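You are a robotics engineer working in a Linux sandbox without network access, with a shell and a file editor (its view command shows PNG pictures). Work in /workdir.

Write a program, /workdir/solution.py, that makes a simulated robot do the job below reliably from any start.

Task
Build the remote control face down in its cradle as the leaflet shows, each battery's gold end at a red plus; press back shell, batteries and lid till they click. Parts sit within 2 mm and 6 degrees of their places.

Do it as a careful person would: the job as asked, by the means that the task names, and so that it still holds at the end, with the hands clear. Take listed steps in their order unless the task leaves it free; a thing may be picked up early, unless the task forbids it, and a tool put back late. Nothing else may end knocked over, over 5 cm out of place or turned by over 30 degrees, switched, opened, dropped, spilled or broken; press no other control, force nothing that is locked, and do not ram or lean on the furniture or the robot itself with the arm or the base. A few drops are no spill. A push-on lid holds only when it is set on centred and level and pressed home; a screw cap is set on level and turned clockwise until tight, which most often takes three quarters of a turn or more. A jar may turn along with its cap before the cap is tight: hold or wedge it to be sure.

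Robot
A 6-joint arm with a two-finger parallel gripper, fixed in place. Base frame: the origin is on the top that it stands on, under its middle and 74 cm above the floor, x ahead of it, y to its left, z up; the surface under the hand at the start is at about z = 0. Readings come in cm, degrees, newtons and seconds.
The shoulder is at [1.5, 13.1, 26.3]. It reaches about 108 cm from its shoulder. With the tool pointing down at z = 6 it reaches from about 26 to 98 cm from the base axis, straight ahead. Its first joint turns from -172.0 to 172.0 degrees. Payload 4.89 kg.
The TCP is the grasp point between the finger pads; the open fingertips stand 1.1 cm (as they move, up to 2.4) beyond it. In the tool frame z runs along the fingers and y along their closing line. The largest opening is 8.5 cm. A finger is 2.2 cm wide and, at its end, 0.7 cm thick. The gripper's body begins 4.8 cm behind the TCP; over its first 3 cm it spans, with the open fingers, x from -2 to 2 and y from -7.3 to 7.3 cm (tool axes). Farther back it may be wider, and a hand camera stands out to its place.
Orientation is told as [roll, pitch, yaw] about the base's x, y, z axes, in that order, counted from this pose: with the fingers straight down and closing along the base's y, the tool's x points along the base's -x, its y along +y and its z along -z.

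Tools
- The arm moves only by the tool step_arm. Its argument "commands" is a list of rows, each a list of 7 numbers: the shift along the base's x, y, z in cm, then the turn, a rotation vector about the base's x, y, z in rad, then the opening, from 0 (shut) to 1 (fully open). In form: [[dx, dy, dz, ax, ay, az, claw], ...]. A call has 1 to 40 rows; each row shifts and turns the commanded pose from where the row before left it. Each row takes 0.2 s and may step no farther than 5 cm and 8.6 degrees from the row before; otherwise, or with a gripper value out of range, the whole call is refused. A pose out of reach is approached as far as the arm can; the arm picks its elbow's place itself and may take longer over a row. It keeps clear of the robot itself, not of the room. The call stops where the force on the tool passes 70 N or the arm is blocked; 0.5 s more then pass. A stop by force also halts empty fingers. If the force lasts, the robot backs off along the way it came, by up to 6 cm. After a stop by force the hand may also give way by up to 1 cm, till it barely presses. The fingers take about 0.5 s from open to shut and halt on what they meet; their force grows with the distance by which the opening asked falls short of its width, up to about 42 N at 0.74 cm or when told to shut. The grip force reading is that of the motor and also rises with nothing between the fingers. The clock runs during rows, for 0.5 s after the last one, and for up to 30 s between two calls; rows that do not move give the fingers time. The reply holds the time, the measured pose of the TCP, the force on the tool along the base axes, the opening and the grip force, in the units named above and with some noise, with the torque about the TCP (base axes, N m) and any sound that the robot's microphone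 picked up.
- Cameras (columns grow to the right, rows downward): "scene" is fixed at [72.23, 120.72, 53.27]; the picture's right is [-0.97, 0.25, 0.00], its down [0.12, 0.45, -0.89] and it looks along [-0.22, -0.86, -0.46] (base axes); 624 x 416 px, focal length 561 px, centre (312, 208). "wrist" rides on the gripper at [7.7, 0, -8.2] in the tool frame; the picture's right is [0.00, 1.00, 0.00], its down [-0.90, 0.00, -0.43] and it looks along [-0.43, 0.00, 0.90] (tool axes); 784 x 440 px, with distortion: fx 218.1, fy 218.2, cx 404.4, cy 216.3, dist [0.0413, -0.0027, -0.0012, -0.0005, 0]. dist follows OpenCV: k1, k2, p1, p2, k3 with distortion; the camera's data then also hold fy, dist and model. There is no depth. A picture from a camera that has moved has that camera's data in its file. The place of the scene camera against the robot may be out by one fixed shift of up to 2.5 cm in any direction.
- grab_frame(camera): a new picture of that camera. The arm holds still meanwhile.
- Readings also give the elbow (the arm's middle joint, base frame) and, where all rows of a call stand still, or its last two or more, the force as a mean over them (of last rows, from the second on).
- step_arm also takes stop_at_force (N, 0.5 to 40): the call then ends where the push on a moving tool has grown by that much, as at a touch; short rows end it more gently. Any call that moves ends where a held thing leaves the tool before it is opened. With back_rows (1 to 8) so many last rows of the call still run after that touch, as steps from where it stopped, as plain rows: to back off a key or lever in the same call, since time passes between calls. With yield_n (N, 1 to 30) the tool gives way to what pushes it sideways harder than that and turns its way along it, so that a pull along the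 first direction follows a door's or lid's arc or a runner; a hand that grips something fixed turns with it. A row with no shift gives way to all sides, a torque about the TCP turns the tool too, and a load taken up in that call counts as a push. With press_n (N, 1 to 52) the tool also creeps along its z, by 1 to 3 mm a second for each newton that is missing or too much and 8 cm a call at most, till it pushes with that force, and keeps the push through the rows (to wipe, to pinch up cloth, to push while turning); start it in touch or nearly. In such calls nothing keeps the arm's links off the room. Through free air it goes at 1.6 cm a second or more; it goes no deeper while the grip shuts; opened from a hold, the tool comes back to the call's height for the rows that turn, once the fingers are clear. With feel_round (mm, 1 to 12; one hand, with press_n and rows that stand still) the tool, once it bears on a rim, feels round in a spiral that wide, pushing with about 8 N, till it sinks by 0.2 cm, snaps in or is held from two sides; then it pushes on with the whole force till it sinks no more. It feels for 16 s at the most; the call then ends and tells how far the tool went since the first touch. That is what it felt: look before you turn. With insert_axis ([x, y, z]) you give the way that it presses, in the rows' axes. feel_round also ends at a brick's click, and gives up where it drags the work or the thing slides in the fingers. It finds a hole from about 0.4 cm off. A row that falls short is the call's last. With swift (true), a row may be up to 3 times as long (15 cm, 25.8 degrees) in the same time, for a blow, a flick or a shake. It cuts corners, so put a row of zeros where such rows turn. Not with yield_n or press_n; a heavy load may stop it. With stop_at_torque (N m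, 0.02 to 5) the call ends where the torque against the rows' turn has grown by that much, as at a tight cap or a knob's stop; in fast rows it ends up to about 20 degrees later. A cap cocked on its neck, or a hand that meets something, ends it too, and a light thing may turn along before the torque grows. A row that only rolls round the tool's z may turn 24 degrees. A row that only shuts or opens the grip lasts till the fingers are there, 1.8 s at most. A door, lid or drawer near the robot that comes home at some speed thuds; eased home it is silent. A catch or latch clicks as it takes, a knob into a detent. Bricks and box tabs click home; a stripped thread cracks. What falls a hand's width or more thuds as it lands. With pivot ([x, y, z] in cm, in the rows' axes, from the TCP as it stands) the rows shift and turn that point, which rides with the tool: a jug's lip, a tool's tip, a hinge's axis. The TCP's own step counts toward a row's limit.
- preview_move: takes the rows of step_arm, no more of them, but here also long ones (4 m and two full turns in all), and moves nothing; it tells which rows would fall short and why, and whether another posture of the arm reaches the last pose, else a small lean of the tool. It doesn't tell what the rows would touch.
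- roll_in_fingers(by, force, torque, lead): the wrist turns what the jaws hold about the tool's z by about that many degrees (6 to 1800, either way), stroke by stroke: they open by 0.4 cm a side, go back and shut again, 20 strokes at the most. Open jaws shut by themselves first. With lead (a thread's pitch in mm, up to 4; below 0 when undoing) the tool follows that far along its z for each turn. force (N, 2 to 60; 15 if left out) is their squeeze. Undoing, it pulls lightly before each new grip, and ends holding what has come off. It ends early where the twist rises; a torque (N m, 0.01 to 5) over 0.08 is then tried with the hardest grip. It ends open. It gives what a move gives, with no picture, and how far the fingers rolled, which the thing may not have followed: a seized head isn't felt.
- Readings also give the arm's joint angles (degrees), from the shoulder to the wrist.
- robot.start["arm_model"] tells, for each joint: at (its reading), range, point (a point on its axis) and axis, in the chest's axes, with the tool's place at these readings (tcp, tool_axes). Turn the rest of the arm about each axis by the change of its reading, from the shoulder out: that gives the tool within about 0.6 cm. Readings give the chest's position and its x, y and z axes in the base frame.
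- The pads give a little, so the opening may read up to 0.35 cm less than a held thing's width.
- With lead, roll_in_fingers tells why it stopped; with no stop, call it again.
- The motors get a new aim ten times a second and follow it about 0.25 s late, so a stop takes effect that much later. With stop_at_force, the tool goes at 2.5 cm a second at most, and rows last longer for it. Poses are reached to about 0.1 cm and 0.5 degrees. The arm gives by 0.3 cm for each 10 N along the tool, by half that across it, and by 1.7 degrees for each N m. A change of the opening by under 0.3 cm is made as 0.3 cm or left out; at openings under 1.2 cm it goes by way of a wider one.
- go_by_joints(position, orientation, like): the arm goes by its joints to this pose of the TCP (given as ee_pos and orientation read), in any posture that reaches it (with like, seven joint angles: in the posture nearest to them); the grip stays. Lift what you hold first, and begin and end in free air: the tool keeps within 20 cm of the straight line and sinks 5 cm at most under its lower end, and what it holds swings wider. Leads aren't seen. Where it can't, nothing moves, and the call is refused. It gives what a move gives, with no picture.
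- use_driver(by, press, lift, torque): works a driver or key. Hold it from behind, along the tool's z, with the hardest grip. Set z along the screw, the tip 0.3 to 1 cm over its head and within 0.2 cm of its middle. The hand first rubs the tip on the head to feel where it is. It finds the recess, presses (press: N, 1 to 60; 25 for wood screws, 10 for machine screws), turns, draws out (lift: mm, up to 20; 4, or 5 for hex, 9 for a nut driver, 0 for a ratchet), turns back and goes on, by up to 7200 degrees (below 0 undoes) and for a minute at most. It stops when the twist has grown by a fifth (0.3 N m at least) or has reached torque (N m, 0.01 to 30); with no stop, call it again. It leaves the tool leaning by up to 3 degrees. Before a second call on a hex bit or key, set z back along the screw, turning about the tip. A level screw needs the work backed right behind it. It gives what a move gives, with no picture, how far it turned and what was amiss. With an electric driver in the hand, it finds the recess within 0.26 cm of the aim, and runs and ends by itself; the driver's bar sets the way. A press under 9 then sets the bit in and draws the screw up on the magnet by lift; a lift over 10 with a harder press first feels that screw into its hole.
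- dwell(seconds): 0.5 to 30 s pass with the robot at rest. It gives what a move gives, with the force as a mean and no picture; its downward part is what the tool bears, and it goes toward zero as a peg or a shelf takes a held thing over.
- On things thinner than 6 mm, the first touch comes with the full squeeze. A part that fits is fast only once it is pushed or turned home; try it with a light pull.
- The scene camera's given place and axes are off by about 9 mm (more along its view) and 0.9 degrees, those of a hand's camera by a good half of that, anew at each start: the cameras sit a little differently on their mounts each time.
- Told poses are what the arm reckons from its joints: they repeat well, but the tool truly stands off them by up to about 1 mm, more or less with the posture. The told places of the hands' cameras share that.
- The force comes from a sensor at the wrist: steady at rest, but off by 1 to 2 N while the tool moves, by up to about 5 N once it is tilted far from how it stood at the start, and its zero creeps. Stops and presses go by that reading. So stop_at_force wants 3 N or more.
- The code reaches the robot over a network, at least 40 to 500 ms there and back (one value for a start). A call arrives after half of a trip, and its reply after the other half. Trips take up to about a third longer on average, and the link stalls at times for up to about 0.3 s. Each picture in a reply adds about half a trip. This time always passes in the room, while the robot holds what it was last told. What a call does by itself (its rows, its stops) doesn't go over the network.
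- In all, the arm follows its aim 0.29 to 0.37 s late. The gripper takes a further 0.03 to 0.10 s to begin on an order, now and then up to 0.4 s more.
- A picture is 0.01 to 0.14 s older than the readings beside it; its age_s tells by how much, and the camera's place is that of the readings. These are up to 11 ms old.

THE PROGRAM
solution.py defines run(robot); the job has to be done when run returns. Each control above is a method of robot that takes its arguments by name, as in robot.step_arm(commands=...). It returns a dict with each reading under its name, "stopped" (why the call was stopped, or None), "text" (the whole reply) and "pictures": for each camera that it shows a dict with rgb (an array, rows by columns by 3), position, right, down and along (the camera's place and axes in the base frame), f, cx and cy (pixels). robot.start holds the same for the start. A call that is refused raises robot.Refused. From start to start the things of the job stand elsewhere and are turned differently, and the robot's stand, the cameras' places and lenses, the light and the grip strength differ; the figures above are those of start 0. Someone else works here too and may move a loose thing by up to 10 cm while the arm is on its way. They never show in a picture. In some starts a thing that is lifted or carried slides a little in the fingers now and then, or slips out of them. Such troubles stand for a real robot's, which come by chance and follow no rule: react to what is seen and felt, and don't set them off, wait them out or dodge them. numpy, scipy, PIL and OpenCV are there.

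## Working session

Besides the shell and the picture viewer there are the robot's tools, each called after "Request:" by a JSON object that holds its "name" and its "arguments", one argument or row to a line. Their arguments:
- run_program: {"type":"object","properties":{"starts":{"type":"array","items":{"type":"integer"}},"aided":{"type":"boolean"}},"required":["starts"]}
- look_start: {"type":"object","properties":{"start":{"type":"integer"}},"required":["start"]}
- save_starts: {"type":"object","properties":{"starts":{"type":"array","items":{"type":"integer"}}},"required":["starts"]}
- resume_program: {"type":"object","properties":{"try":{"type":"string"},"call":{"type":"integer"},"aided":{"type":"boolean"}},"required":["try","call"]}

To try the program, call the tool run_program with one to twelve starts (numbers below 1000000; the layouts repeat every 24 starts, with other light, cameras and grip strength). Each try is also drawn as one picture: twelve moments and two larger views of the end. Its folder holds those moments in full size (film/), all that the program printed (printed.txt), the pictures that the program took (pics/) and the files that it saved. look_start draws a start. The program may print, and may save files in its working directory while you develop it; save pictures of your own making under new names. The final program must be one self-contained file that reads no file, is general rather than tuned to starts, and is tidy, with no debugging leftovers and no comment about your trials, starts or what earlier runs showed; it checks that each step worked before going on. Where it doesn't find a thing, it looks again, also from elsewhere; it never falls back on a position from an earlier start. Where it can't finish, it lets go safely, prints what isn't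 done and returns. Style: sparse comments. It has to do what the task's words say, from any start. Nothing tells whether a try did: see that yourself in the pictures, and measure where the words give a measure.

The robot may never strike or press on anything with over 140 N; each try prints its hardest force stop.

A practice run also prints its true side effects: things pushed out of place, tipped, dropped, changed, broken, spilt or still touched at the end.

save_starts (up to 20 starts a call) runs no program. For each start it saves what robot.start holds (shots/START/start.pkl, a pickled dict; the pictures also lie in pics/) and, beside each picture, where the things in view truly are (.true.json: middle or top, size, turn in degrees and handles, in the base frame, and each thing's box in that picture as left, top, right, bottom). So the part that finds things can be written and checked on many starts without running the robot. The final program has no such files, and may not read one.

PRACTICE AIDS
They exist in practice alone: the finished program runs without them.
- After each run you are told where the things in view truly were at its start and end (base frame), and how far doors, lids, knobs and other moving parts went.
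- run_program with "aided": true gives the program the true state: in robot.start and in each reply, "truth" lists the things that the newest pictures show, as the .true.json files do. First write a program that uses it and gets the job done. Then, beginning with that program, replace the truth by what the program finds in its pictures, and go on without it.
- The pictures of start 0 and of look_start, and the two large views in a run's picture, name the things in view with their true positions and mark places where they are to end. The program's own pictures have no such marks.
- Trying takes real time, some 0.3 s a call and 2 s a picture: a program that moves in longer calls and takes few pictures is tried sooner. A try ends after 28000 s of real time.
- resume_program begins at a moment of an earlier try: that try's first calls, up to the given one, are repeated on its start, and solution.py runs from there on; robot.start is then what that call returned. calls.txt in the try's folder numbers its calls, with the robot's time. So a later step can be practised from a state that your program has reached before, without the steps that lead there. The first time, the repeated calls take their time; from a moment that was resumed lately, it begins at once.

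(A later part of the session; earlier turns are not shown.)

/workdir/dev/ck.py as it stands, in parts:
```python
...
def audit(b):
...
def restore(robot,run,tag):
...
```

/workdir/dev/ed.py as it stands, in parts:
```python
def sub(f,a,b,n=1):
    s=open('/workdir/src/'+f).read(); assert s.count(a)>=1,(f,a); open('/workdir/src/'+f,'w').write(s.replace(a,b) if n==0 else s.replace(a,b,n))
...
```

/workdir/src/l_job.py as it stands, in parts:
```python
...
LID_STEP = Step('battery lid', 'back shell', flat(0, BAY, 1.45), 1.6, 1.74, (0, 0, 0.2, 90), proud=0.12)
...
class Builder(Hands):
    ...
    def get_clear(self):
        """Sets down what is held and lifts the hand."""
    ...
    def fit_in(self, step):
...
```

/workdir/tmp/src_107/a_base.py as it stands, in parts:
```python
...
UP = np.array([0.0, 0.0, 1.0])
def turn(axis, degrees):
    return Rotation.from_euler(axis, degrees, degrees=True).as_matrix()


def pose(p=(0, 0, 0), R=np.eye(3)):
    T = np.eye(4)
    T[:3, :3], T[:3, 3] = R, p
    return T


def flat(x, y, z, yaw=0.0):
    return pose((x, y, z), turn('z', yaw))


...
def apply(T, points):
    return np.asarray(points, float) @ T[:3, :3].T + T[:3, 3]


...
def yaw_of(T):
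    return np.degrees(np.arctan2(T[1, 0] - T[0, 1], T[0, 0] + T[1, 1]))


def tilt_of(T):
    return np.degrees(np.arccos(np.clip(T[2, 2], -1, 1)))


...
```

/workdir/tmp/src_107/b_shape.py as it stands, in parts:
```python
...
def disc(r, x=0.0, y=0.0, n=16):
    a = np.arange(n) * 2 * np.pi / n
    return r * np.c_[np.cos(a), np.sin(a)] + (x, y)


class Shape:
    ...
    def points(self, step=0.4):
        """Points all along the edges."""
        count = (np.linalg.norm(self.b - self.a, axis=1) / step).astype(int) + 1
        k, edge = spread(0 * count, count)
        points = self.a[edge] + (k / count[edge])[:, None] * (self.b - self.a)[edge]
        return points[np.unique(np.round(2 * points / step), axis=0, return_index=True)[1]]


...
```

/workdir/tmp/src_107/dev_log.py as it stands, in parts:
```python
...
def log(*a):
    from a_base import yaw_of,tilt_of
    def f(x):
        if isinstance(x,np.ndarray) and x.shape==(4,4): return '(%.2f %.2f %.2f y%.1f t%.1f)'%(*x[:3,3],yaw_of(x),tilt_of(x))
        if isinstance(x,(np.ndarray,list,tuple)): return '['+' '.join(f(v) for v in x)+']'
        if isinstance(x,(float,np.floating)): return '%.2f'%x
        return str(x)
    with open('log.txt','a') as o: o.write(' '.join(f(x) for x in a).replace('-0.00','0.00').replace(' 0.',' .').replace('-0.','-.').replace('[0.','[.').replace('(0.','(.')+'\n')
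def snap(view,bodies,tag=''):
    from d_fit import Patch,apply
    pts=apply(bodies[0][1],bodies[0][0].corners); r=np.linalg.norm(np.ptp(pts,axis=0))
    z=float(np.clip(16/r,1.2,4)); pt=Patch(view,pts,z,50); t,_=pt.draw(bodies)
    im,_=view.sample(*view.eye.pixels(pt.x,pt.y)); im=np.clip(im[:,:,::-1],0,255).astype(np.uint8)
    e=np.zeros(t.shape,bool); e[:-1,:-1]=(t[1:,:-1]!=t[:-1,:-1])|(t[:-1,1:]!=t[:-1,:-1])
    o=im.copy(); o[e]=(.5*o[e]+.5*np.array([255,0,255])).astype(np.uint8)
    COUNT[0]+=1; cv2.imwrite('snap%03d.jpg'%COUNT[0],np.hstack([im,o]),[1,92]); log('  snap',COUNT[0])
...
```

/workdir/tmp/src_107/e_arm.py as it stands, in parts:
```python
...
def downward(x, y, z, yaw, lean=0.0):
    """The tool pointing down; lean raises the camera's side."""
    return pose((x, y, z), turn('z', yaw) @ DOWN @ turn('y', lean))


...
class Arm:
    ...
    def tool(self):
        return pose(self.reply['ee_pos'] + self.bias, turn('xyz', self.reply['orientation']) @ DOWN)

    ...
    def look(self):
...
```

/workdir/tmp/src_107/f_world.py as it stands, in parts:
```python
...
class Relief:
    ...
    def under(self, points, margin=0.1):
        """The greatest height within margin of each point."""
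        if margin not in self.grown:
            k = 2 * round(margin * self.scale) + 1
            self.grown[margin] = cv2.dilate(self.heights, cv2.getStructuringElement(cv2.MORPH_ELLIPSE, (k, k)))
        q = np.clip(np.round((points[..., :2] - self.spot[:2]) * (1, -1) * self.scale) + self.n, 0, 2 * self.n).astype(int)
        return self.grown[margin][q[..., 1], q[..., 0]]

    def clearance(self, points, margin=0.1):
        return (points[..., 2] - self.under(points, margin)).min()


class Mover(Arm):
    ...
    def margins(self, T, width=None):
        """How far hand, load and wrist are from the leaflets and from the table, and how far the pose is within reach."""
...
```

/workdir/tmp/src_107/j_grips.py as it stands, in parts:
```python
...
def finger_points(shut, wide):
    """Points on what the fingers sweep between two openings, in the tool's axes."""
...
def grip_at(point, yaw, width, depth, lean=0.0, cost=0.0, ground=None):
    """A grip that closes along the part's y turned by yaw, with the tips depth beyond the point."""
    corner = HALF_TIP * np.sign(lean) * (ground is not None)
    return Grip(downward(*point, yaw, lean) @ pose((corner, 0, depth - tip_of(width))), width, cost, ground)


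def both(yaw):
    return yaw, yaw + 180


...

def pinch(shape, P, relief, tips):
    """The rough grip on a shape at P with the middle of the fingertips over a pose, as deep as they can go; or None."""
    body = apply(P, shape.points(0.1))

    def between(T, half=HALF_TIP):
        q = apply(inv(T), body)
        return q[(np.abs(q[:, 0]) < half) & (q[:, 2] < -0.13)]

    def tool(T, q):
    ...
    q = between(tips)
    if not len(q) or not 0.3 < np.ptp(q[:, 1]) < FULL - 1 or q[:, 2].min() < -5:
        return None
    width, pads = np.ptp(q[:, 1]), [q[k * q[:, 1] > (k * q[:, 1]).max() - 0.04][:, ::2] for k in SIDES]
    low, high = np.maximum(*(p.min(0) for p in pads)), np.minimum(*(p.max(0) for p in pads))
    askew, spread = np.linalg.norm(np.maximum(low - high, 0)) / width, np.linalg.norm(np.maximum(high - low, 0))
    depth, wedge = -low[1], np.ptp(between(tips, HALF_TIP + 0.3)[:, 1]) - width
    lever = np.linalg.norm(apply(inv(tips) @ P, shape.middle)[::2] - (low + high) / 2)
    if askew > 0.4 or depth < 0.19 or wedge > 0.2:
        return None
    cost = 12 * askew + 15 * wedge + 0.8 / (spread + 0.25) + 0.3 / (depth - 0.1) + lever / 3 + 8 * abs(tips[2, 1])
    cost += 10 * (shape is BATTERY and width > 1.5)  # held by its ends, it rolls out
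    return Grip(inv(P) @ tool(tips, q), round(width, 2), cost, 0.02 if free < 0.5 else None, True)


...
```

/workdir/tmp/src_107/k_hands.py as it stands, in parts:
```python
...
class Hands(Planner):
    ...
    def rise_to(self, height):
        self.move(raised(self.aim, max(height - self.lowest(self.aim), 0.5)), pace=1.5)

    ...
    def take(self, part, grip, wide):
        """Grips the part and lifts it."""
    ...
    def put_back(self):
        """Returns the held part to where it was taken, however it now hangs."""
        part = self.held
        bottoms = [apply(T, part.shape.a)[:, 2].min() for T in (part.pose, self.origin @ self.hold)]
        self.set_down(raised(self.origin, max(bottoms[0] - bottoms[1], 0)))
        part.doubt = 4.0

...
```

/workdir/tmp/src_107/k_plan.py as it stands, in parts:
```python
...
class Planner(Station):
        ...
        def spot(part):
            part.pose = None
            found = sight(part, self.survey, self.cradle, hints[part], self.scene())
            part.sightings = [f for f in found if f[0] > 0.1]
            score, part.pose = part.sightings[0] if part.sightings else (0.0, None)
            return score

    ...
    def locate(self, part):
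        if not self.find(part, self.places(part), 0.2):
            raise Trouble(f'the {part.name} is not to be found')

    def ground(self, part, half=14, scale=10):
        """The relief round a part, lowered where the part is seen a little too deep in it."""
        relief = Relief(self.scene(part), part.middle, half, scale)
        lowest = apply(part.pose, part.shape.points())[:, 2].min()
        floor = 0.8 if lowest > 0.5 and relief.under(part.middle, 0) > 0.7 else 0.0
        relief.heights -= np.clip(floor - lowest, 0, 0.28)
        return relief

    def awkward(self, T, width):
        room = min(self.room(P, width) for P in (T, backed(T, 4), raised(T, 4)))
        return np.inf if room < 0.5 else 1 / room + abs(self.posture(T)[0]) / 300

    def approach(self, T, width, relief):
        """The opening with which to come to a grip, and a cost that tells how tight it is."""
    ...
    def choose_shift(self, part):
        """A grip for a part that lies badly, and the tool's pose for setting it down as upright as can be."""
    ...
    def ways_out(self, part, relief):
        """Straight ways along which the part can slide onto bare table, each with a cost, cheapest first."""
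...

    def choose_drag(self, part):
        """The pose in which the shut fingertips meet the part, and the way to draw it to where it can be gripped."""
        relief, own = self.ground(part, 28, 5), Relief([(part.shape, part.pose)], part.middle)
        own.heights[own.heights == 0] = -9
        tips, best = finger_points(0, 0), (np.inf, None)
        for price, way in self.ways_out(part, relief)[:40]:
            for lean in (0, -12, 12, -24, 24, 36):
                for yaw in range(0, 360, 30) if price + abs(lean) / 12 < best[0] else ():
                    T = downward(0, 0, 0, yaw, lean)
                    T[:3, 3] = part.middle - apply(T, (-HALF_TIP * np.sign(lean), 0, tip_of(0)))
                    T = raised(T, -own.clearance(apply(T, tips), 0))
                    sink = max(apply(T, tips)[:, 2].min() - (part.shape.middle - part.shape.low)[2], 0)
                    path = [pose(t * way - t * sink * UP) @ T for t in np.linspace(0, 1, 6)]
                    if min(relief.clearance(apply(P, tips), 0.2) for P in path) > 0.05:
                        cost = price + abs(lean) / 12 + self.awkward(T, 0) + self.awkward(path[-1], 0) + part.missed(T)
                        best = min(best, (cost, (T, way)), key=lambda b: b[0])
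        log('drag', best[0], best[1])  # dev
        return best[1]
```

```bash
cd /workdir; grep -n "left the tool\|passed its limit" runs/108_start286/texts.txt | cut -c1-200; sed -n 585,604p runs/108_start286/calls.txt | cut -c1-120; cat src/e_arm.py | sed -n 26,150p; cat dev/R
```

```text
594:594 step_arm stopped in row 6: the held thing left the tool; the commanded pose is now the measured one ["joints allow a turn about the tool's z of", 'stopped in row 6']
705:705 step_arm stopped in row 3: the held thing left the tool; the commanded pose is now the measured one ["joints allow a turn about the tool's z of", 'stopped in row 3']
728:728 step_arm stops so far: 1, the hardest at 70 N | stopped in row 1: the force on the tool passed its limit at 70 N (the readings are from after the stop); the commanded pose is now the measured 
815:815 step_arm stops so far: 1, the hardest at 70 N | stopped in row 3: the held thing left the tool; the commanded pose is now the measured one ["joints allow a turn about the tool's z of", 'stops 
927:927 step_arm stops so far: 1, the hardest at 70 N | stopped in row 2: the held thing left the tool; the commanded pose is now the measured one ["joints allow a turn about the tool's z of", 'stops 
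1052:1052 step_arm stops so far: 1, the hardest at 70 N | stopped in row 1: the held thing left the tool; the commanded pose is now the measured one ["joints allow a turn about the tool's z of", 'stop
1112:1112 step_arm stops so far: 1, the hardest at 70 N | stopped in row 1: the held thing left the tool; the commanded pose is now the measured one ["joints allow a turn about the tool's z of", 'stop
1142:1142 step_arm stops so far: 1, the hardest at 70 N | stopped in row 3: the held thing left the tool; the commanded pose is now the measured one ["joints allow a turn about the tool's z of", 'stop
585 936.9 s grab_frame
586 938.1 s step_arm
587 938.1 s grab_frame
588 940.0 s step_arm
589 941.9 s step_arm
590 943.3 s step_arm
591 945.0 s step_arm
592 946.3 s step_arm
593 947.4 s step_arm
594 949.0 s step_arm
595 950.3 s step_arm
596 952.6 s step_arm
597 952.7 s grab_frame
598 954.8 s step_arm
599 954.9 s grab_frame
600 957.0 s step_arm
601 957.0 s grab_frame
602 964.4 s step_arm
603 964.4 s grab_frame
604 968.2 s step_arm


def hand_shape(width, spare=0.0, cache={}):
    """Fingers and linkage in the tool's axes, grown by spare."""
    key = round(width, 2), spare
    if key not in cache:
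        s, tip, inner = Shape(), tip_of(width), max(width / 2 - spare, 0.001)

        def section(k, half, outer, near=inner):
            return rect(2 * (half + spare), outer + spare - near, 0, k * (near + outer + spare) / 2)

        for k in SIDES:
            s.prism(section(k, 1.1, width / 2 + 1.2), tip - 3.8, tip, 'black', top=section(k, 1.1, width / 2 + 0.68))
            s.prism(section(k, 1.9, width / 2 + 3.1), tip - 6.2, tip - 3.8, 'black',
                    top=section(k, 1.2, width / 2 + 1.5))
        cache[key] = s.box(4 + 2 * spare, width + 6.4 + 2 * spare, 0, 0, -9, tip - 6.2, 'black').done()
    return cache[key]


def swing_and_yaw(T):
    """A tool's pose as its lean from straight down (a rotation vector) and its turn about itself."""
    axis = np.cross(-UP, T[:3, 2])
    swing = axis / max(np.linalg.norm(axis), 1e-9) * np.arccos(np.clip(-T[2, 2], -1, 1))
    return swing, yaw_of(Rotation.from_rotvec(-swing).as_matrix() @ T[:3, :3] @ DOWN)


def downward(x, y, z, yaw, lean=0.0):
    """The tool pointing down; lean raises the camera's side."""
    return pose((x, y, z), turn('z', yaw) @ DOWN @ turn('y', lean))


def backed(T, by):
    return T @ pose((0, 0, -by))


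def raised(T, by):
    return pose(UP * by) @ T


class Arm:
    def __init__(self, robot):
        self.robot, self.reply = robot, robot.start
        model = robot.start['arm_model']
        point, axis = np.array(model['point']), np.array(model['axis'])
        plain = point - np.outer(point @ axis[1], axis[1])
        self.shoulder = point[0] + robot.start['chest position']
        self.side = (point[6] - point[0]) @ axis[1]
        self.links = np.linalg.norm(plain[3] - plain[1]), np.linalg.norm(plain[4] - plain[3])
        self.wrist = np.linalg.norm(plain[6, :2] - plain[5, :2]), point[5, 2] - model['tcp'][2]
        self.bias, self.clicked = np.zeros(3), False
        self.aim, self.opening = self.tool, self.width
        self.eye, self.offsets = Eye(robot.start['pictures']['wrist']), []
        self.set_mount(robot.start['pictures']['wrist'])

    @property
    def tool(self):
        return pose(self.reply['ee_pos'] + self.bias, turn('xyz', self.reply['orientation']) @ DOWN)

    @property
    def width(self):
        return self.reply['width']

    def posture(self, T):
        """For a pose: the last joint's angle, the wrist's points, and by how much it lies within reach."""
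        centre = T[:3, 3] - self.wrist[1] * T[:3, 2]
        x, y, _ = centre - self.shoulder
        first = np.arctan2(y, x) - np.arcsin(self.side / max(np.hypot(x, y), abs(self.side)))
        left = np.array([-np.sin(first), np.cos(first), 0])
        inward = unit(np.cross(left, T[:3, 2]))
        bend = centre + self.wrist[0] * inward
        end = bend - self.side * left
        last = np.degrees(np.arctan2(-inward @ T[:3, 1], inward @ T[:3, 0]))
        arm = end - self.shoulder
        above = max(arm[2], 0)
        within = min(np.hypot(x, y) - 24, (171 - abs(last)) / 5,
                     np.linalg.norm((*arm[:2], above)) - 15.3 - 2.5 * (T[:3, 2] @ left) ** 2 - 0.17 * above,
                     sum(self.links) - 0.8 - np.linalg.norm(arm))
        return last, np.array([centre, bend, end, end - 2.5 * left]), within

    def line(self, A, B, pace=4.5):
        """Poses from A to B, over which the last joint turns evenly."""
        swings, lasts = [swing_and_yaw(T)[0] for T in (A, B)], [self.posture(T)[0] for T in (A, B)]

        def at(t):
            T = pose(A[:3, 3] + t * (B - A)[:3, 3], Rotation.from_rotvec(np.dot((1 - t, t), swings)).as_matrix() @ DOWN)
            return T @ flat(0, 0, 0, np.dot((1 - t, t), lasts) - self.posture(T)[0])

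        n = int(max(np.linalg.norm((B - A)[:3, 3]) / pace, np.ptp(lasts) / 20)) + 1
        for _ in range(3):
            poses = [at(t) for t in np.arange(1, n) / n] + [B]
            step = max(gap(P, Q)[1] for P, Q in zip([A] + poses, poses))
            if step < 8.4:
                break
            n = min(int(n * step / 8) + 1, n + 60)
        return poses

    def through(self, *stops, pace=4.5):
        return [T for A, B in zip(stops, stops[1:]) for T in self.line(A, B, pace)]

    def rows(self, poses):
        return [[float(v) for v in (*(B[:3, 3] - A[:3, 3]), *Rotation.from_matrix(B[:3, :3] @ A[:3, :3].T).as_rotvec(),
                                    np.clip(self.opening / FULL, 0, 1))]
                for A, B in zip([self.aim] + poses, poses)]

    def follow(self, poses, rest=1, **options):
        """Runs through the poses; tells whether the tool arrived unhindered."""
        rows = self.rows(poses + poses[-1:] * rest)
        for i in range(0, len(rows), 40):
            try:
                self.reply = self.robot.step_arm(commands=rows[i:i + 40], **options)
            except self.robot.Refused as refusal:
                raise Trouble(f'a move was refused ({refusal})') from refusal
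            self.clicked |= any(sound in str(self.reply.get('heard')) for sound in ('snap', 'click'))
            if 'heard' in self.reply: log('heard', self.reply['heard'])  # dev
            self.aim = poses[min(i + 39, len(poses) - 1)]
            short = 'short' in self.reply['text'] or gap(self.aim, self.tool)[0] > 2.5
            if self.reply['stopped'] or short:
                self.aim = self.tool
                return False
        if rest and np.linalg.norm(self.reply['ft_force']) < 4:
            self.aim = nudged(self.aim, 0.5 * twist_of(inv(self.aim) @ self.tool))
        return True

    def move(self, *goals, pace=4.5, **options):
        return self.follow(self.through(self.aim, *goals, pace=pace), **options)
#!/bin/bash
# R : stub for whole runs;  R run 'name' 'last' : stub for resume_program
if [ -z "$1" ]; then body="whole(robot)"; else body="onward(robot,'$1','$2','${3:-battery lid}')"; grep "checkpoint ${2// /_} " /workdir/runs/$1/log.txt; fi
printf "import sys; sys.path[:0]=['/workdir/src','/workdir/dev']\nfrom ck import *\ndef run(robot):\n    $body\n" > /workdir/solution.py
```

```bash
cd /workdir; cat src/f_world.py; grep -h -A12 '"battery lid"' start0/pics/*.true.json shots/0/pics/*wrist*.true.json 2>/dev/null | head -30; grep -n "FORCE" -B8 -A3 runs/108_start286/log.txt | cut -c1-160
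```

```text
from e_arm import *  # dev


# ---------------------------------------------------------------- moving about the station

HIGH, STAND_RADIUS = 5.0, 20.8


def hand_balls(width):
    """Centres and radii of balls that cover the hand, in the tool's axes."""
    tip = tip_of(width)
    pairs = [(0, width / 2 + 0.35, tip - 0.9, 1.3), (0, width / 2 + 0.7, tip - 3, 1.4),
             (0, width / 2 + 1.3, tip - 6, 2.2), (0, 4.6, -8.5, 2.6)]
    return np.array([(x, k * y, z, r) for x, y, z, r in pairs for k in SIDES]
                    + [(0, 0, -11, 4.2), (0, 0, -17, 4.2), (-4.4, 0, -11, 2.8), (8.4, 0, -9.8, 2.2)])


class Relief:
    """The heights of all that is known round a spot."""

    def __init__(self, bodies, spot, half=14, scale=10):
        self.spot, self.scale, self.n = spot, scale, int(half * scale)
        far, n = 600.0, self.n
        back = inv(pose((*spot[:2], far), np.diag([1.0, -1, -1])))
        near = render([(s, back @ T) for s, T in bodies], far * scale, np.array([n, n]), (2 * n + 1, 2 * n + 1))[1]
        self.heights, self.grown = np.maximum(far - 1 / np.maximum(near, 0.5 / far), 0), {}

    def under(self, points, margin=0.1):
        """The greatest height within margin of each point."""
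        if margin not in self.grown:
            k = 2 * round(margin * self.scale) + 1
            self.grown[margin] = cv2.dilate(self.heights, cv2.getStructuringElement(cv2.MORPH_ELLIPSE, (k, k)))
        q = np.clip(np.round((points[..., :2] - self.spot[:2]) * (1, -1) * self.scale) + self.n, 0, 2 * self.n).astype(int)
        return self.grown[margin][q[..., 1], q[..., 0]]

    def clearance(self, points, margin=0.1):
        return (points[..., 2] - self.under(points, margin)).min()


class Mover(Arm):
    """The arm, keeping clear of the leaflets and of what lies on the table."""

    def __init__(self, robot):
        super().__init__(robot)
        self.leaflets, self.load = [], np.zeros((0, 4))
        self.home = np.array([55.0, 5.0, 40.0])

    def margins(self, T, width=None):
        """How far hand, load and wrist are from the leaflets and from the table, and how far the pose is within reach."""
        _, wrist, within = self.posture(T)
        balls = np.vstack([hand_balls(self.opening if width is None else width), self.load])
        points, radii = np.vstack([apply(T, balls[:, :3]), wrist]), np.r_[balls[:, 3], np.full(len(wrist), 5.0)]
        aside = 99.0
        for P in self.leaflets:
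            beyond = np.abs(apply(inv(P @ pose(R=turn('x', SLOPE))), points) - (0, 12.8, -7)) - (22, 17.8, 7)
            away = np.linalg.norm(np.maximum(beyond, 0), axis=1) + np.minimum(beyond.max(1), 0)
            aside = min(aside, (away - radii).min())
        above = min((points[:, 2] - radii)[6:12].min() + 1, wrist[:, 2].min() - 9.5)
        off_stand = (np.hypot(*points[:, :2].T) - radii)[4:12].min() - STAND_RADIUS
        return np.array([aside, above, min(within, off_stand)])

    def room(self, T, width=None):
        aside, above, within = self.margins(T, width)
        return min(aside, above) if within > 0 else -1.0

    def passable(self, stops, *ends):
        """Whether the way through some stops is free; it may be as tight as the ends are, but less so away from them."""
        tight = [(E[:3, 3], self.margins(E) - 0.05) for E in ends]

        def need(T):
            return np.min([(2, 2, 0), *(m + (0.1 * np.linalg.norm(T[:3, 3] - p), 0, 0) for p, m in tight)], 0)

        return all((self.margins(T) > need(T)).all() for T in self.through(*stops, pace=2.0))

    def lowest(self, T, relief=None):
        """The least height of hand and load over the table, or over a relief."""
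        balls = np.vstack([hand_balls(self.opening), self.load])
        centres = apply(T, balls[:, :3])
        return (centres[:, 2] - balls[:, 3] - (np.maximum(relief.under(centres, 1.5), 1.2) if relief else 0)).min()

    def scene(self):
        return []

    def landscape(self, spot, half=28):
        return Relief([b for b in self.scene() if b[0] is not LEAFLET], spot, half, 3)

    def way_out(self, T, hub):
        """A stop near a pose by which the tool gets round the end of a leaflet to a hub."""
        stops = [pose((x, y, 0)) @ T for reach in (6, 12, 20) for x, y in disc(reach, n=24)]
        return next((P for P in [T] + stops if self.passable([T, P, hub], T)), T)

    def ways(self, A, B):
        """The stops of ever longer ways between two poses."""
        yield A, B
        for share in (0.08, 0.2, 0.4, 0.7, 1):
            yield A, *[pose(T[:3, 3] + share * (self.home - T[:3, 3]), T[:3, :3]) for T in (A, B)], B
        hub = downward(*self.home, np.degrees(np.arctan2(self.home[1], self.home[0])))
        yield A, self.way_out(A, hub), hub, self.way_out(B, hub), B

    def travel(self, goal):
        """Goes through free air. Next to a leaflet the fingers wait with opening."""
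        wanted = self.opening
        if self.margins(self.aim)[0] < 1:
            self.opening = min(wanted, self.width)
        for attempt in range(3):
            ends = [raised(T, max(HIGH - self.lowest(T), 0)) for T in (self.aim, goal)]
            stops = next((stops for stops in islice(self.ways(*ends), 2 * attempt, None) if self.passable(stops, *ends)
                          and min(map(self.lowest, self.through(*stops))) > HIGH - 0.2), None)
            if stops is None:
                raise Trouble('no free way for the arm')
            if self.move(*stops, goal):
                if self.opening != wanted:
                    self.grip(wanted)
                return
        raise Trouble('the arm did not get to where it was sent')

    def stance(self, place, target, yaw):
        """A free pose of the tool from which the camera, at about that place, sees the target."""
        relief = self.landscape(place)
        for shift in (0, 2, 4, 7, 11, 16):
            at = place + shift * unit(self.home - place)
            for spin in (0, 30, -30, 60, -60, 180, 90, -90, 135, -135):
                ahead, _, below = turn('z', -yaw - spin) @ (target - at)
                for tip in (0, -10, 10, -22):
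                    T = downward(0, 0, 0, yaw + spin, 9 - np.degrees(np.arctan2(ahead, -below)) + tip)
                    T[:3, 3] = at - T[:3, :3] @ MOUNT[:3, 3]
                    x, _, z = apply(inv(T @ MOUNT), target)
                    if abs(x) < 0.8 * z and T[2, 2] < -0.7 and self.room(T) > 2 \
                            and self.lowest(T) > 3.5 and self.lowest(T, relief) > 0.6:
                        return T
        raise Trouble('no place to look from')

    def look_at(self, target, yaw, back=0.0, side=0.0, height=13.5):
        self.travel(self.stance(target + turn('z', yaw) @ (-back, side, height), target, yaw))
        return self.look()
{"time_s": 0.0, "things": [{"name": "front shell", "centre": [54.9, 52.3, 0.6], "size": [5.5, 16.2, 1.2], "yaw": 115.0, "tilt": 0, "foot_top_z": [0.0, 1.2], "box": [509, 170, 557, 252]}, {"name": "display frame", "centre": [75.5, 41.2, 1.7], "size": [4.4, 4.0, 0.4], "yaw": -138.0, "tilt": 0, "foot_top_z": [1.5, 1.9], "box": [452, 288, 478, 310]}, {"name": "display", "centre": [70.2, 46.4, 1.7], "size": [3.9, 3.5, 0.3], "yaw": -133.0, "tilt": 0, "foot_top_z": [1.5, 1.8]}, {"name": "key mat", "centre": [49.6, -0.7, 0.4], "size": [5.0, 5.6, 0.8], "yaw": -86.0, "tilt": 0, "foot_top_z": [0.0, 0.8], "box": [225, 172, 258, 203]}, {"name": "temperature rocker", "centre": [45.6, 42.7, 0.4], "size": [1.4, 3.7, 0.8], "yaw": -23.0, "tilt": 0, "foot_top_z": [0.0, 0.8], "box": [480, 158, 503, 174]}, {"name": "power key", "centre": [86.7, 50.8, 0.4], "size": [1.4, 1.7, 0.8], "yaw": 141.0, "tilt": 0, "foot_top_z": [0.0, 0.8], "box": [492, 325, 501, 332]}, {"name": "infrared window", "centre": [29.1, 20.0, 0.6], "size": [2.9, 0.8, 1.2], "yaw": 19.0, "tilt": 0, "foot_top_z": [0.0, 1.2], "box": [342, 32, 356, 59]}, {"name": "circuit board",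 "centre": [50.6, 15.6, 2.1], "size": [4.6, 10.9, 1.0], "yaw": -144.0, "tilt": 0, "foot_top_z": [1.6, 2.6], "box": [306, 168, 369, 222]}, {"name": "back shell", "centre": [74.5, 57.9, 0.8], "size": [5.5, 16.2, 1.6], "yaw": -119.0, "tilt": 0, "foot_top_z": [0.0, 1.6], "box": [532, 263, 577, 304]}, {"name": "black battery", "centre": [40.7, 15.6, 1.5], "size": [1.0, 4.4, 1.0], "yaw": 28.0, "tilt": 22, "foot_top_z": [0.6, 2.3], "box": [316, 127, 342, 147]}, {"name": "black battery", "centre": [34.6, 29.8, 0.5], "size": [1.0, 4.4, 1.0], "yaw": 65.0, "tilt": 0, "foot_top_z": [0.0, 1.0], "box": [410, 76, 428, 110]}, {"name": "battery lid", "centre": [44.3, 7.2, 1.7], "size": [3.1, 5.4, 0.2], "yaw": -142.0, "tilt": 0, "foot_top_z": [1.6, 1.8], "box": [262, 142, 299, 178]}, {"name": "parts board", "centre": [44.7, 14.8, 0.8], "size": [18.4, 20.0, 1.6], "yaw": -142.0, "tilt": 0, "foot_top_z": [0.0, 1.6], "box": [244, 64, 409, 231]}, {"name": "clogged filter", "centre": [29.3, 5.4, 0.8], "size": [16.8, 5.0, 1.6], "yaw": -45.0, "tilt": 0, "foot_top_z": [0.0, 1.6], "box": [185, -18, 295, 111]}, {"name": "parts board", "centre": [67.9, 41.4, 0.8], "size": [18.4, 20.0, 1.6], "yaw": -135.0, "tilt": 0, "foot_top_z": [0.0, 1.6], "box": [406, 211, 533, 315]}, {"name": "remote control leaflet", "centre": [76.6, 12.1, 13.3], "size": [42.0, 19.3, 26.5], "yaw": -129.0, "tilt": 0, "foot_top_z": [0.0, 26.5], "box": [56, 220, 434, 455]}]}
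236-inspect battery lid .89 (49.89 -5.19 .90 y135.0 t179.2)
237-  snap 48
238-inspect battery lid .88 (49.87 -5.19 .90 y42.1 t179.9)
239-  snap 49
240-shift 17.59 [(48.71 -6.07 2.93 y37.0 t135.0) (48.98 40.47 2.43 y39.6 t120.0) (47.19 38.99 1.54 y-140.5 t75.0)]
241-take battery lid .51 (49.87 -5.18 .90 y164.5 t180.0) .00 .00
242-ground .04
243-at grip [-.14 -.03 .12] None
244:!FORCE call 728 stopped in row 1: the force on the tool passed its limit at 70 N (the 
245-gripped 4.92 5.42 .00 [-1.80 -2.30 4.50]
246-gripped 4.84 5.42 .40 [-1.70 -2.20 4.30]
247-gripped 4.44 5.42 .90 [-2.20 -2.10 7.40]
```

```bash
cd /workdir; cat > solution.py <<'E'
import sys; sys.path[:0]=['/workdir/src','/workdir/dev']
from ck import *
def run(robot):
    b=restore(robot,'108_start286','battery_lid'); b.reply=robot.start; b.aim=b.tool; b.opening=b.width
    part=b.parts['battery lid']; part.pose=flat(49.4,-4.7,0.9,0); part.doubt=4; part.score=.8
    for lean in (72,72,66,66,60,76):
        b.locate(part)
        here=b.ground(part); cands=[]
        for yaw in (0,90,180,270):
            w=3.08 if yaw%180 else 5.42
            for y in (0,-1,1):
                G=grip_at((0,y if yaw%180 else 0,0),yaw,w,0,lean,0,0)
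                G.pose=pose((0,0,.12),turn('y',180))@G.pose; G.rough=True
                T=part.pose@G.pose
                wide,c=b.approach(T,w,here); cands.append((c+abs(y)+(w>4)*2,len(cands),G,wide))
                log(lean,yaw,y,c,b.margins(T,w),here.clearance(apply(T,finger_points(w,w+.5)),.1))
        c,_,G,wide=min(cands)
        if c>99: continue
        try:
            b.take(part,G,wide); log('HELD',lean); snap(b.look(),[(LID,b.tool@b.hold)]); b.put_back(); b.rise_to(HIGH)
        except Trouble as t:
            log('!T',t); b.get_clear()
E
```

```text
(no output)
```

Request:
{"name": "resume_program", "arguments": {
  "try": "108_start286",
  "call": 595,
  "aided": true
}}

```text
start 286: the program ran to its end; ended at 1239 s after 114 calls; force stops 0; side effects: none; picture: runs/109_start286/film.png
truly, at the start (base frame, cm): front shell middle [88.6, 45.2, 2.2], turned 41.0 degrees; display frame middle [79.1, 26.6, 1.7], turned -132.0 degrees; display middle [73.2, 31.3, 1.7], turned -127.0 degrees; key mat middle [45.9, 33.5, 0.4], turned -3.0 degrees; temperature rocker middle [61.6, 53.4, 0.4], turned 71.0 degrees; power key middle [61.1, 6.6, 0.4], turned -46.0 degrees; infrared window middle [41.8, -7.1, 1.4], turned -67.0 degrees; circuit board middle [52.7, 2.0, 2.1], turned -137.0 degrees; back shell middle [90.9, 37.9, 0.8], turned -1.0 degrees; black battery middle [44.3, -0.9, 1.5], turned -135.0 degrees; black battery middle [25.9, 13.2, 0.5], turned 61.0 degrees; battery lid middle [47.6, -7.2, 1.7], turned -135.0 degrees; parts board middle [71.5, 26.0, 0.8], turned -129.0 degrees; parts board middle [47.0, 0.4, 0.8], turned -135.0 degrees
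truly, at the end (base frame, cm):
```

```bash
cd /workdir; grep -v snap runs/109_start286/log.txt | cut -c1-150 | awk '!/^[0-9][0-9] /||!s[$1]++||$3=="0"' | head -90
```

```text
inspect battery lid .87 (49.36 -4.66 .90 y-75.9 t179.2)
inspect battery lid .85 (49.34 -4.66 .91 y-165.5 t179.8)
72 0 0 inf [.97 -.13 21.95] .06
72 90 0 inf [6.15 -8.05 3.22] -.67
72 180 0 inf [3.38 -.13 1.87] -.10
72 270 0 inf [-6.38 -.02 21.78] -.67
inspect battery lid .87 (49.34 -4.65 .91 y87.6 t179.0)
inspect battery lid .85 (49.33 -4.66 .92 y-165.7 t179.6)
72 0 0 inf [.98 -.12 21.97] .06
72 90 0 inf [6.16 -8.03 3.23] -.67
72 180 0 inf [3.39 -.12 1.85] -.10
72 270 0 inf [-6.40 -.01 21.80] -.67
inspect battery lid .88 (49.35 -4.68 .90 y-24.7 t178.6)
inspect battery lid .85 (49.33 -4.67 .90 y-53.5 t179.5)
66 0 0 .85 [1.54 1.27 24.33] .08
66 90 0 inf [6.05 -4.80 4.17] -.65
66 180 0 1.01 [3.38 1.27 1.39] .08
66 270 0 inf [-6.38 1.40 23.96] -.65
take battery lid .73 (49.33 -4.68 .90 y-123.7 t180.0) .00 .02
ground .00
at grip [.10 .04 .28] None
gripped 5.24 5.42 .80 [1.20 .50 5.10]
gripped 4.64 5.42 1.80 [2.70 -.20 7.70]
gripped 4.16 5.42 .90 [1.70 1.40 7.70]
gripped 4.16 5.42 .90 [1.40 1.30 7.80]
!T the battery lid is not held
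inspect battery lid .86 (49.12 -4.51 .87 y60.2 t179.3)
inspect battery lid .84 (49.11 -4.50 .89 y-58.4 t179.5)
66 0 0 1.01 [3.61 1.26 1.15] .08
66 90 0 inf [-6.19 1.39 24.22] -.65
66 180 0 .86 [1.78 1.26 24.52] .08
66 270 0 inf [6.29 -4.79 4.22] -.65
take battery lid .73 (49.11 -4.50 .90 y-45.6 t180.0) .01 .00
ground .01
at grip [.02 -.01 .06] None
gripped 5.45 5.42 16.30 [-.10 .00 -.10]
lost (49.10 -4.54 1.21 y67.9 t180.0)
!T the battery lid has slipped out
inspect battery lid .87 (48.92 -4.38 .92 y83.4 t178.1)
inspect battery lid .86 (48.92 -4.37 .92 y-99.8 t178.9)
60 0 0 1.62 [3.82 2.66 1.23] .09
60 90 0 inf [-3.57 2.83 26.62] -.64
60 180 0 .49 [2.59 2.66 27.17] .09
60 270 0 inf [6.41 -1.70 4.79] -.64
take battery lid .95 (48.93 -4.36 .92 y-106.1 t180.0) .00 .05
ground -.03
at grip [.13 .00 .19] None
gripped 5.16 5.42 1.00 [.60 1.40 3.60]
gripped 4.64 5.42 .10 [-.40 1.80 6.30]
gripped 4.48 5.42 .60 [1.60 1.70 5.70]
gripped 4.04 5.42 2.60 [1.20 1.60 7.00]
lost (48.91 -4.33 .89 y-106.1 t180.0)
!T the battery lid has slipped out
inspect battery lid .86 (49.01 -4.63 .91 y81.9 t177.9)
inspect battery lid .84 (49.02 -4.61 .90 y159.9 t179.4)
76 0 0 inf [-.01 -1.31 20.83] .05
76 90 0 inf [6.44 -10.30 2.31] -.68
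76 180 0 inf [3.59 -1.31 2.84] -.23
76 270 0 inf [-6.36 -1.23 20.60] -.68
```

```bash
cd /workdir; cp -r src tmp/src_109; grep -n "def disc" -A4 src/*.py; grep -n "def points" -A12 src/b_shape.py; PYTHONPATH=dev python3 - <<'E'
from ed import *
sub('j_grips.py',"""    if askew > 0.4 or depth < 0.19 or wedge > 0.2:""","""    if askew > 0.4 or depth < (0.4 if is_flush(shape, P) else 0.19) or wedge > 0.2:""")
sub('j_grips.py','''def pinch(shape, P, relief, tips):''','''def is_flush(shape, P):
    """On its back, the lid lies too close to the ground to be pinched off it."""
    return shape is LID and tilt_of(P) > 174


def pinch(shape, P, relief, tips):''')
sub('k_plan.py','''    def choose_drag(self, part):''','''    def ways_to_edge(self, part, relief):
        """Straight ways after which the lid still lies firmly, but with one end over an edge; cheapest first."""
        body, firm, ways = apply(part.pose, LID.points()), part.middle + np.c_[disc(0.6, n=8), np.zeros(8)], []
        level = body[:, 2].min()
        ends = [apply(part.pose, [(x, k * y, 0) for x in np.linspace(-2.7, 2.7, 7) for y in (1.2, 2.5, 3.8)]) for k in SIDES]
        hands = [downward(*part.middle + 2 * UP, yaw_of(part.pose) + yaw, 45) for yaw in both(90)]
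        for heading in disc(1, n=48):
            steps = np.outer(np.arange(0.5, 16, 0.25), np.r_[heading, 0])[:, None]
            smooth = (relief.under(body + steps, 0).max(1) < level + 0.3) & (relief.under(firm + steps, 0).min(1) > level - 0.3)
            over = np.any([relief.under(end + steps, 0).max(1) < level - 0.45 for end in ends], 0)
            for way, in steps[np.logical_and.accumulate(smooth) & over][:1]:
                ways.append((np.linalg.norm(way) / 5 + min(self.awkward(pose(way) @ T, 4) for T in hands), way))
        return sorted(ways, key=lambda way: way[0])

    def choose_drag(self, part):''')
sub('k_plan.py','''        for price, way in self.ways_out(part, relief)[:40]:
''','''        for price, way in (self.ways_to_edge if is_flush(part.shape, part.pose) else self.ways_out)(part, relief)[:40]:
            low = relief.under(part.middle + way, 0) + (part.shape.middle - part.shape.low)[2]
''')
sub('k_plan.py','''sink = max(apply(T, tips)[:, 2].min() - (part.shape.middle - part.shape.low)[2], 0)''','''sink = max(apply(T, tips)[:, 2].min() - low, 0)''')
E
cat > solution.py <<'E'
import sys; sys.path[:0]=['/workdir/src','/workdir/dev']
from ck import *
def run(robot):
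    b=restore(robot,'108_start286','battery_lid'); b.reply=robot.start; b.aim=b.tool; b.opening=b.width
    part=b.parts['battery lid']; part.pose=flat(49.4,-4.7,0.9,0); part.doubt=4; part.score=.8
    b.fit_in(LID_STEP); b.get_clear(); audit(b)
E
```

```text
src/b_shape.py:13:def disc(r, x=0.0, y=0.0, n=16):
src/b_shape.py-14-    a = np.arange(n) * 2 * np.pi / n
src/b_shape.py-15-    return r * np.c_[np.cos(a), np.sin(a)] + (x, y)
src/b_shape.py-16-
src/b_shape.py-17-
70:    def points(self, step=0.4):
71-        """Points all along the edges."""
72-        count = (np.linalg.norm(self.b - self.a, axis=1) / step).astype(int) + 1
73-        k, edge = spread(0 * count, count)
74-        points = self.a[edge] + (k / count[edge])[:, None] * (self.b - self.a)[edge]
75-        return points[np.unique(np.round(2 * points / step), axis=0, return_index=True)[1]]
76-
77-
78-def spread(first, count):
79-    """Runs of consecutive integers, and the run that each belongs to."""
80-    run = np.repeat(np.arange(len(count)), count)
81-    return np.arange(len(run)) + (first - np.cumsum(count) + count)[run], run
82-
```

Request:
{"name": "resume_program", "arguments": {
  "try": "108_start286",
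  "call": 595,
  "aided": true
}}

```text
start 286: the program crashed; ended at 1751 s after 260 calls; force stops 0; side effects: none; picture: runs/110_start286/film.png
truly, at the start (base frame, cm): front shell middle [88.6, 45.2, 2.2], turned 41.0 degrees; display frame middle [79.1, 26.6, 1.7], turned -132.0 degrees; display middle [73.2, 31.3, 1.7], turned -127.0 degrees; key mat middle [45.9, 33.5, 0.4], turned -3.0 degrees; temperature rocker middle [61.6, 53.4, 0.4], turned 71.0 degrees; power key middle [61.1, 6.6, 0.4], turned -46.0 degrees; infrared window middle [41.8, -7.1, 1.4], turned -67.0 degrees; circuit board middle [52.7, 2.0, 2.1], turned -137.0 degrees; back shell middle [90.9, 37.9, 0.8], turned -1.0 degrees; black battery middle [44.3, -0.9, 1.5], turned -135.0 degrees; black battery middle [25.9, 13.2, 0.5], turned 61.0 degrees; battery lid middle [47.6, -7.2, 1.7], turned -135.0 degrees; parts board middle [71.5, 26.0, 0.8], turned -129.0 degrees; parts board middle [47.0, 0.4, 0.8], turned -135.0 degrees
truly, at the end (base frame, cm): front shell middle [55.8, 16.3, 2.2], turned -135.0 degrees; back shell middle [55.8, 16.3, 3.0], turned -135.0 degrees; black battery middle [52.2, 18.9, 3.1], turned -135.0 degrees; battery lid middle [49.4, -4.7, 0.9], turned 37.0 degrees; parts board middle [47.0, 0.5, 0.8], turned -135.0 degrees; clogged filter middle [29.3, -8.8, 0.8], turned -45.0 degrees; remote control leaflet middle [75.6, -1.9, 13.3], turned -134.0 degrees; black thumb nut middle [19.4, -16.6, 5.0], turned -135.0 degrees; grille middle [12.3, -23.6, 3.9], turned -135.0 degrees; parts board middle [71.5, 26.0, 0.8], turned -129.0 degrees; dust screen middle [12.3, -23.6, 3.1], turned -135.0 degrees; new filter middle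 [12.3, -23.6, 1.9], turned -135.0 degrees; cassette frame middle [12.3, -23.6, 2.8], turned -135.0 degrees; filter cassette leaflet middle [34.1, -45.5, 13.3], turned -135.0 degrees
Trying again: there is no way to grip the battery lid.
Trying again: there is no way to grip the battery lid.
Trying again: there is no way to grip the battery lid.
Trying again: there is no way to grip the battery lid.
Trying again: there is no way to grip the battery lid.
Trying again: there is no way to grip the battery lid.
Trying again: there is no way to grip the battery lid.
Trying again: there is no way to grip the battery lid.
Trying again: there is no way to grip the battery lid.
Trying again: there is no way to grip the battery lid.
Trying again: there is no way to grip the battery lid.
Trying again: there is no way to grip the battery lid.
Trying again: there is no way to grip the battery lid.
Trying again: there is no way to grip the battery lid.
Trying again: there is no way to grip the battery lid.
Trying again: there is no way to grip the battery lid.
Trying again: there is no way to grip the battery lid.
Trying again: there is no way to grip the battery lid.
Trying again: there is no way to grip the battery lid.
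Trying again: there is no way to grip the battery lid.
Traceback (most recent call last):
  File "solution.py", line 6, in run
    b.fit_in(LID_STEP); b.get_clear(); audit(b)
    ~~~~~~~~^^^^^^^^^^
  File "/workdir/src/l_job.py", line 276, in fit_in
    raise Trouble(f'the {part.name} does not go in')
e_arm.Trouble: the battery lid does not go in
```

```bash
cd /workdir; grep -v snap runs/110_start286/log.txt | cut -c1-190 | head -70
```

```text
== checkpoint battery_lid call 573 [.05 -.01 -.01]
inspect battery lid .88 (49.36 -4.66 .90 y134.6 t179.0)
inspect battery lid .86 (49.34 -4.67 .91 y111.5 t179.5)
shift inf None
drag inf None
shift inf None
!TROUBLE there is no way to grip the battery lid
inspect battery lid .87 (49.35 -4.67 .90 y-44.9 t178.9)
inspect battery lid .85 (49.33 -4.67 .91 y-169.4 t179.7)
shift inf None
drag inf None
shift inf None
!TROUBLE there is no way to grip the battery lid
inspect battery lid .87 (49.34 -4.66 .91 y123.9 t179.0)
inspect battery lid .85 (49.33 -4.67 .90 y-126.3 t178.9)
shift inf None
drag inf None
shift inf None
!TROUBLE there is no way to grip the battery lid
inspect battery lid .87 (49.34 -4.67 .87 y129.7 t179.1)
inspect battery lid .85 (49.32 -4.67 .89 y21.5 t179.8)
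shift inf None
drag inf None
shift inf None
!TROUBLE there is no way to grip the battery lid
inspect battery lid .86 (49.35 -4.66 .91 y92.8 t178.9)
inspect battery lid .85 (49.33 -4.66 .91 y110.7 t179.5)
shift inf None
drag inf None
shift inf None
!TROUBLE there is no way to grip the battery lid
inspect battery lid .87 (49.35 -4.67 .92 y85.2 t179.0)
inspect battery lid .86 (49.33 -4.67 .91 y-44.0 t179.5)
shift inf None
drag inf None
shift inf None
!TROUBLE there is no way to grip the battery lid
inspect battery lid .88 (49.35 -4.68 .87 y-44.9 t179.3)
inspect battery lid .86 (49.34 -4.67 .87 y127.8 t179.5)
shift inf None
drag inf None
shift inf None
!TROUBLE there is no way to grip the battery lid
inspect battery lid .86 (49.35 -4.67 .90 y53.3 t179.1)
inspect battery lid .85 (49.33 -4.67 .90 y-67.2 t179.4)
shift inf None
drag inf None
shift inf None
!TROUBLE there is no way to grip the battery lid
inspect battery lid .86 (49.35 -4.68 .89 y155.7 t178.6)
inspect battery lid .85 (49.33 -4.68 .89 y-40.1 t179.5)
shift inf None
drag inf None
shift inf None
!TROUBLE there is no way to grip the battery lid
inspect battery lid .87 (49.33 -4.67 .91 y-65.6 t178.8)
inspect battery lid .86 (49.33 -4.66 .91 y79.2 t179.2)
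shift inf None
drag inf None
shift inf None
!TROUBLE there is no way to grip the battery lid
inspect battery lid .87 (49.37 -4.66 .91 y-56.2 t178.8)
inspect battery lid .86 (49.34 -4.67 .91 y85.0 t179.1)
shift inf None
drag inf None
shift inf None
!TROUBLE there is no way to grip the battery lid
inspect battery lid .88 (49.34 -4.66 .90 y133.2 t178.8)
inspect battery lid .85 (49.32 -4.67 .90 y65.2 t179.7)
shift inf None
```

```bash
cd /workdir; grep -n "def yaw_of" -A4 src/a_base.py; cat > dev/t_edge.py <<'E'
import sys; sys.path[:0]=['/workdir/src','/workdir/dev']
from ck import *
import time
class R: start={}; Refused=Exception
b=restore(R(),'108_start286','battery_lid'); part=b.parts['battery lid']
part.pose=flat(49.34,-4.67,.9,37)@pose(R=turn('y',180))
relief=b.ground(part,28,5)
t=time.time(); W=b.ways_to_edge(part,relief); print(len(W),time.time()-t)
for w in W[:8]: print(np.round(w[0],2),np.round(w[1],2))
h=np.clip(relief.heights*100,0,255).astype(np.uint8); im=cv2.cvtColor(cv2.resize(h,None,fx=2,fy=2),cv2.COLOR_GRAY2BGR)
for p in apply(part.pose,LID.points()): cv2.circle(im,tuple(int(v) for v in ((p[:2]-relief.spot[:2])*(1,-1)*5+relief.n)*2),1,(0,0,255))
cv2.imwrite('/workdir/tmp/s.png',im)
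print(b.choose_drag(part))
E
cd tmp; python3 ../dev/t_edge.py
```

```text
51:def yaw_of(T):
52-    return np.degrees(np.arctan2(T[1, 0] - T[0, 1], T[0, 0] + T[1, 1]))
53-
54-
55-def tilt_of(T):
0 0.01573801040649414
None
```

View /workdir/tmp/s.png

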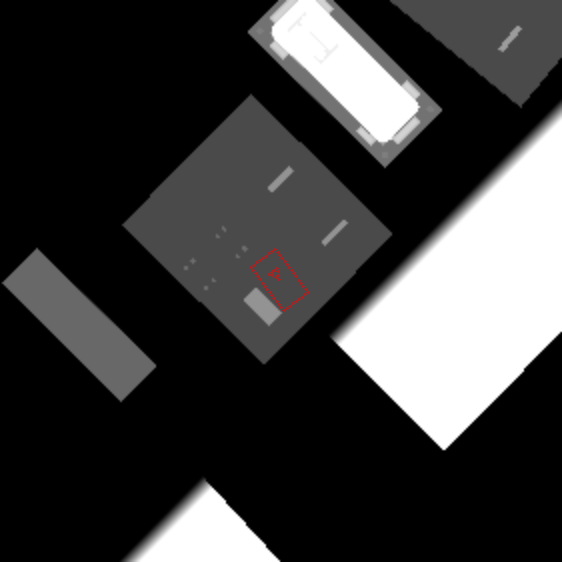

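```bash
cd /workdir; PYTHONPATH=dev python3 - <<'E'
from ed import *
sub('k_plan.py',"for x in np.linspace(-2.7, 2.7, 7) for y in (1.2, 2.5, 3.8)]) for k in SIDES]","for x in np.linspace(-2.5, 2.5, 7) for y in (1.4, 2.8)]) for k in SIDES]")
sub('k_plan.py',"hands = [downward(*part.middle + 2 * UP, yaw_of(part.pose) + yaw, 45) for yaw in both(90)]","hands = [downward(*part.middle + 2 * UP, yaw_of(part.pose @ pose(R=DOWN)) + yaw, 45) for yaw in both(90)]")
sub('k_plan.py',"np.arange(0.5, 16, 0.25)","np.arange(0.5, 18, 0.25)")
E
grep -n "^DOWN\|DOWN =" src/*.py
cat >> dev/t_edge.py <<'E'
for w in W[:10:2]:
    part.pose=pose(w[1])@flat(49.34,-4.67,.9,37)@pose(R=turn('y',180)); t=time.time()
    p=b.choose_shift(part); print(w[1].round(1),p and (p[0].width,round(p[0].cost,1),p[0].ground,round(tilt_of(part.pose@p[0].pose)),round(tilt_of(p[2]@inv(p[0].pose)))),round(time.time()-t))
E
cd tmp; python3 ../dev/t_edge.py
```

```text
src/e_arm.py:6:DOWN = np.diag([-1.0, 1.0, -1.0])
8 0.022129058837890625
1.94 [ 2.98 -2.28  0.  ]
1.95 [ 2.28 -2.98  0.  ]
1.98 [ 3.7  -1.53  0.  ]
2.03 [ 4.11 -1.1   0.  ]
2.06 [ 3.46 -2.    0.  ]
2.14 [ 2.83 -2.83  0.  ]
2.17 [ 4.71 -0.62  0.  ]
2.38 [5.5 0.  0. ]
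(array([[-0.8660254 ,  0.5       ,  0.        , 49.34      ],
       [ 0.5       ,  0.8660254 ,  0.        , -4.67      ],
       [ 0.        ,  0.        , -1.        ,  3.31836624],
       [ 0.        ,  0.        ,  0.        ,  1.        ]]), array([ 2.28285536, -2.97507503,  0.        ]))
[ 3.  -2.3  0. ] None 0
[ 3.7 -1.5  0. ] None 0
[ 3.5 -2.   0. ] (np.float64(3.08), np.float64(2.2), 0.02, 135, 75) 0
[ 4.7 -0.6  0. ] None 0
```

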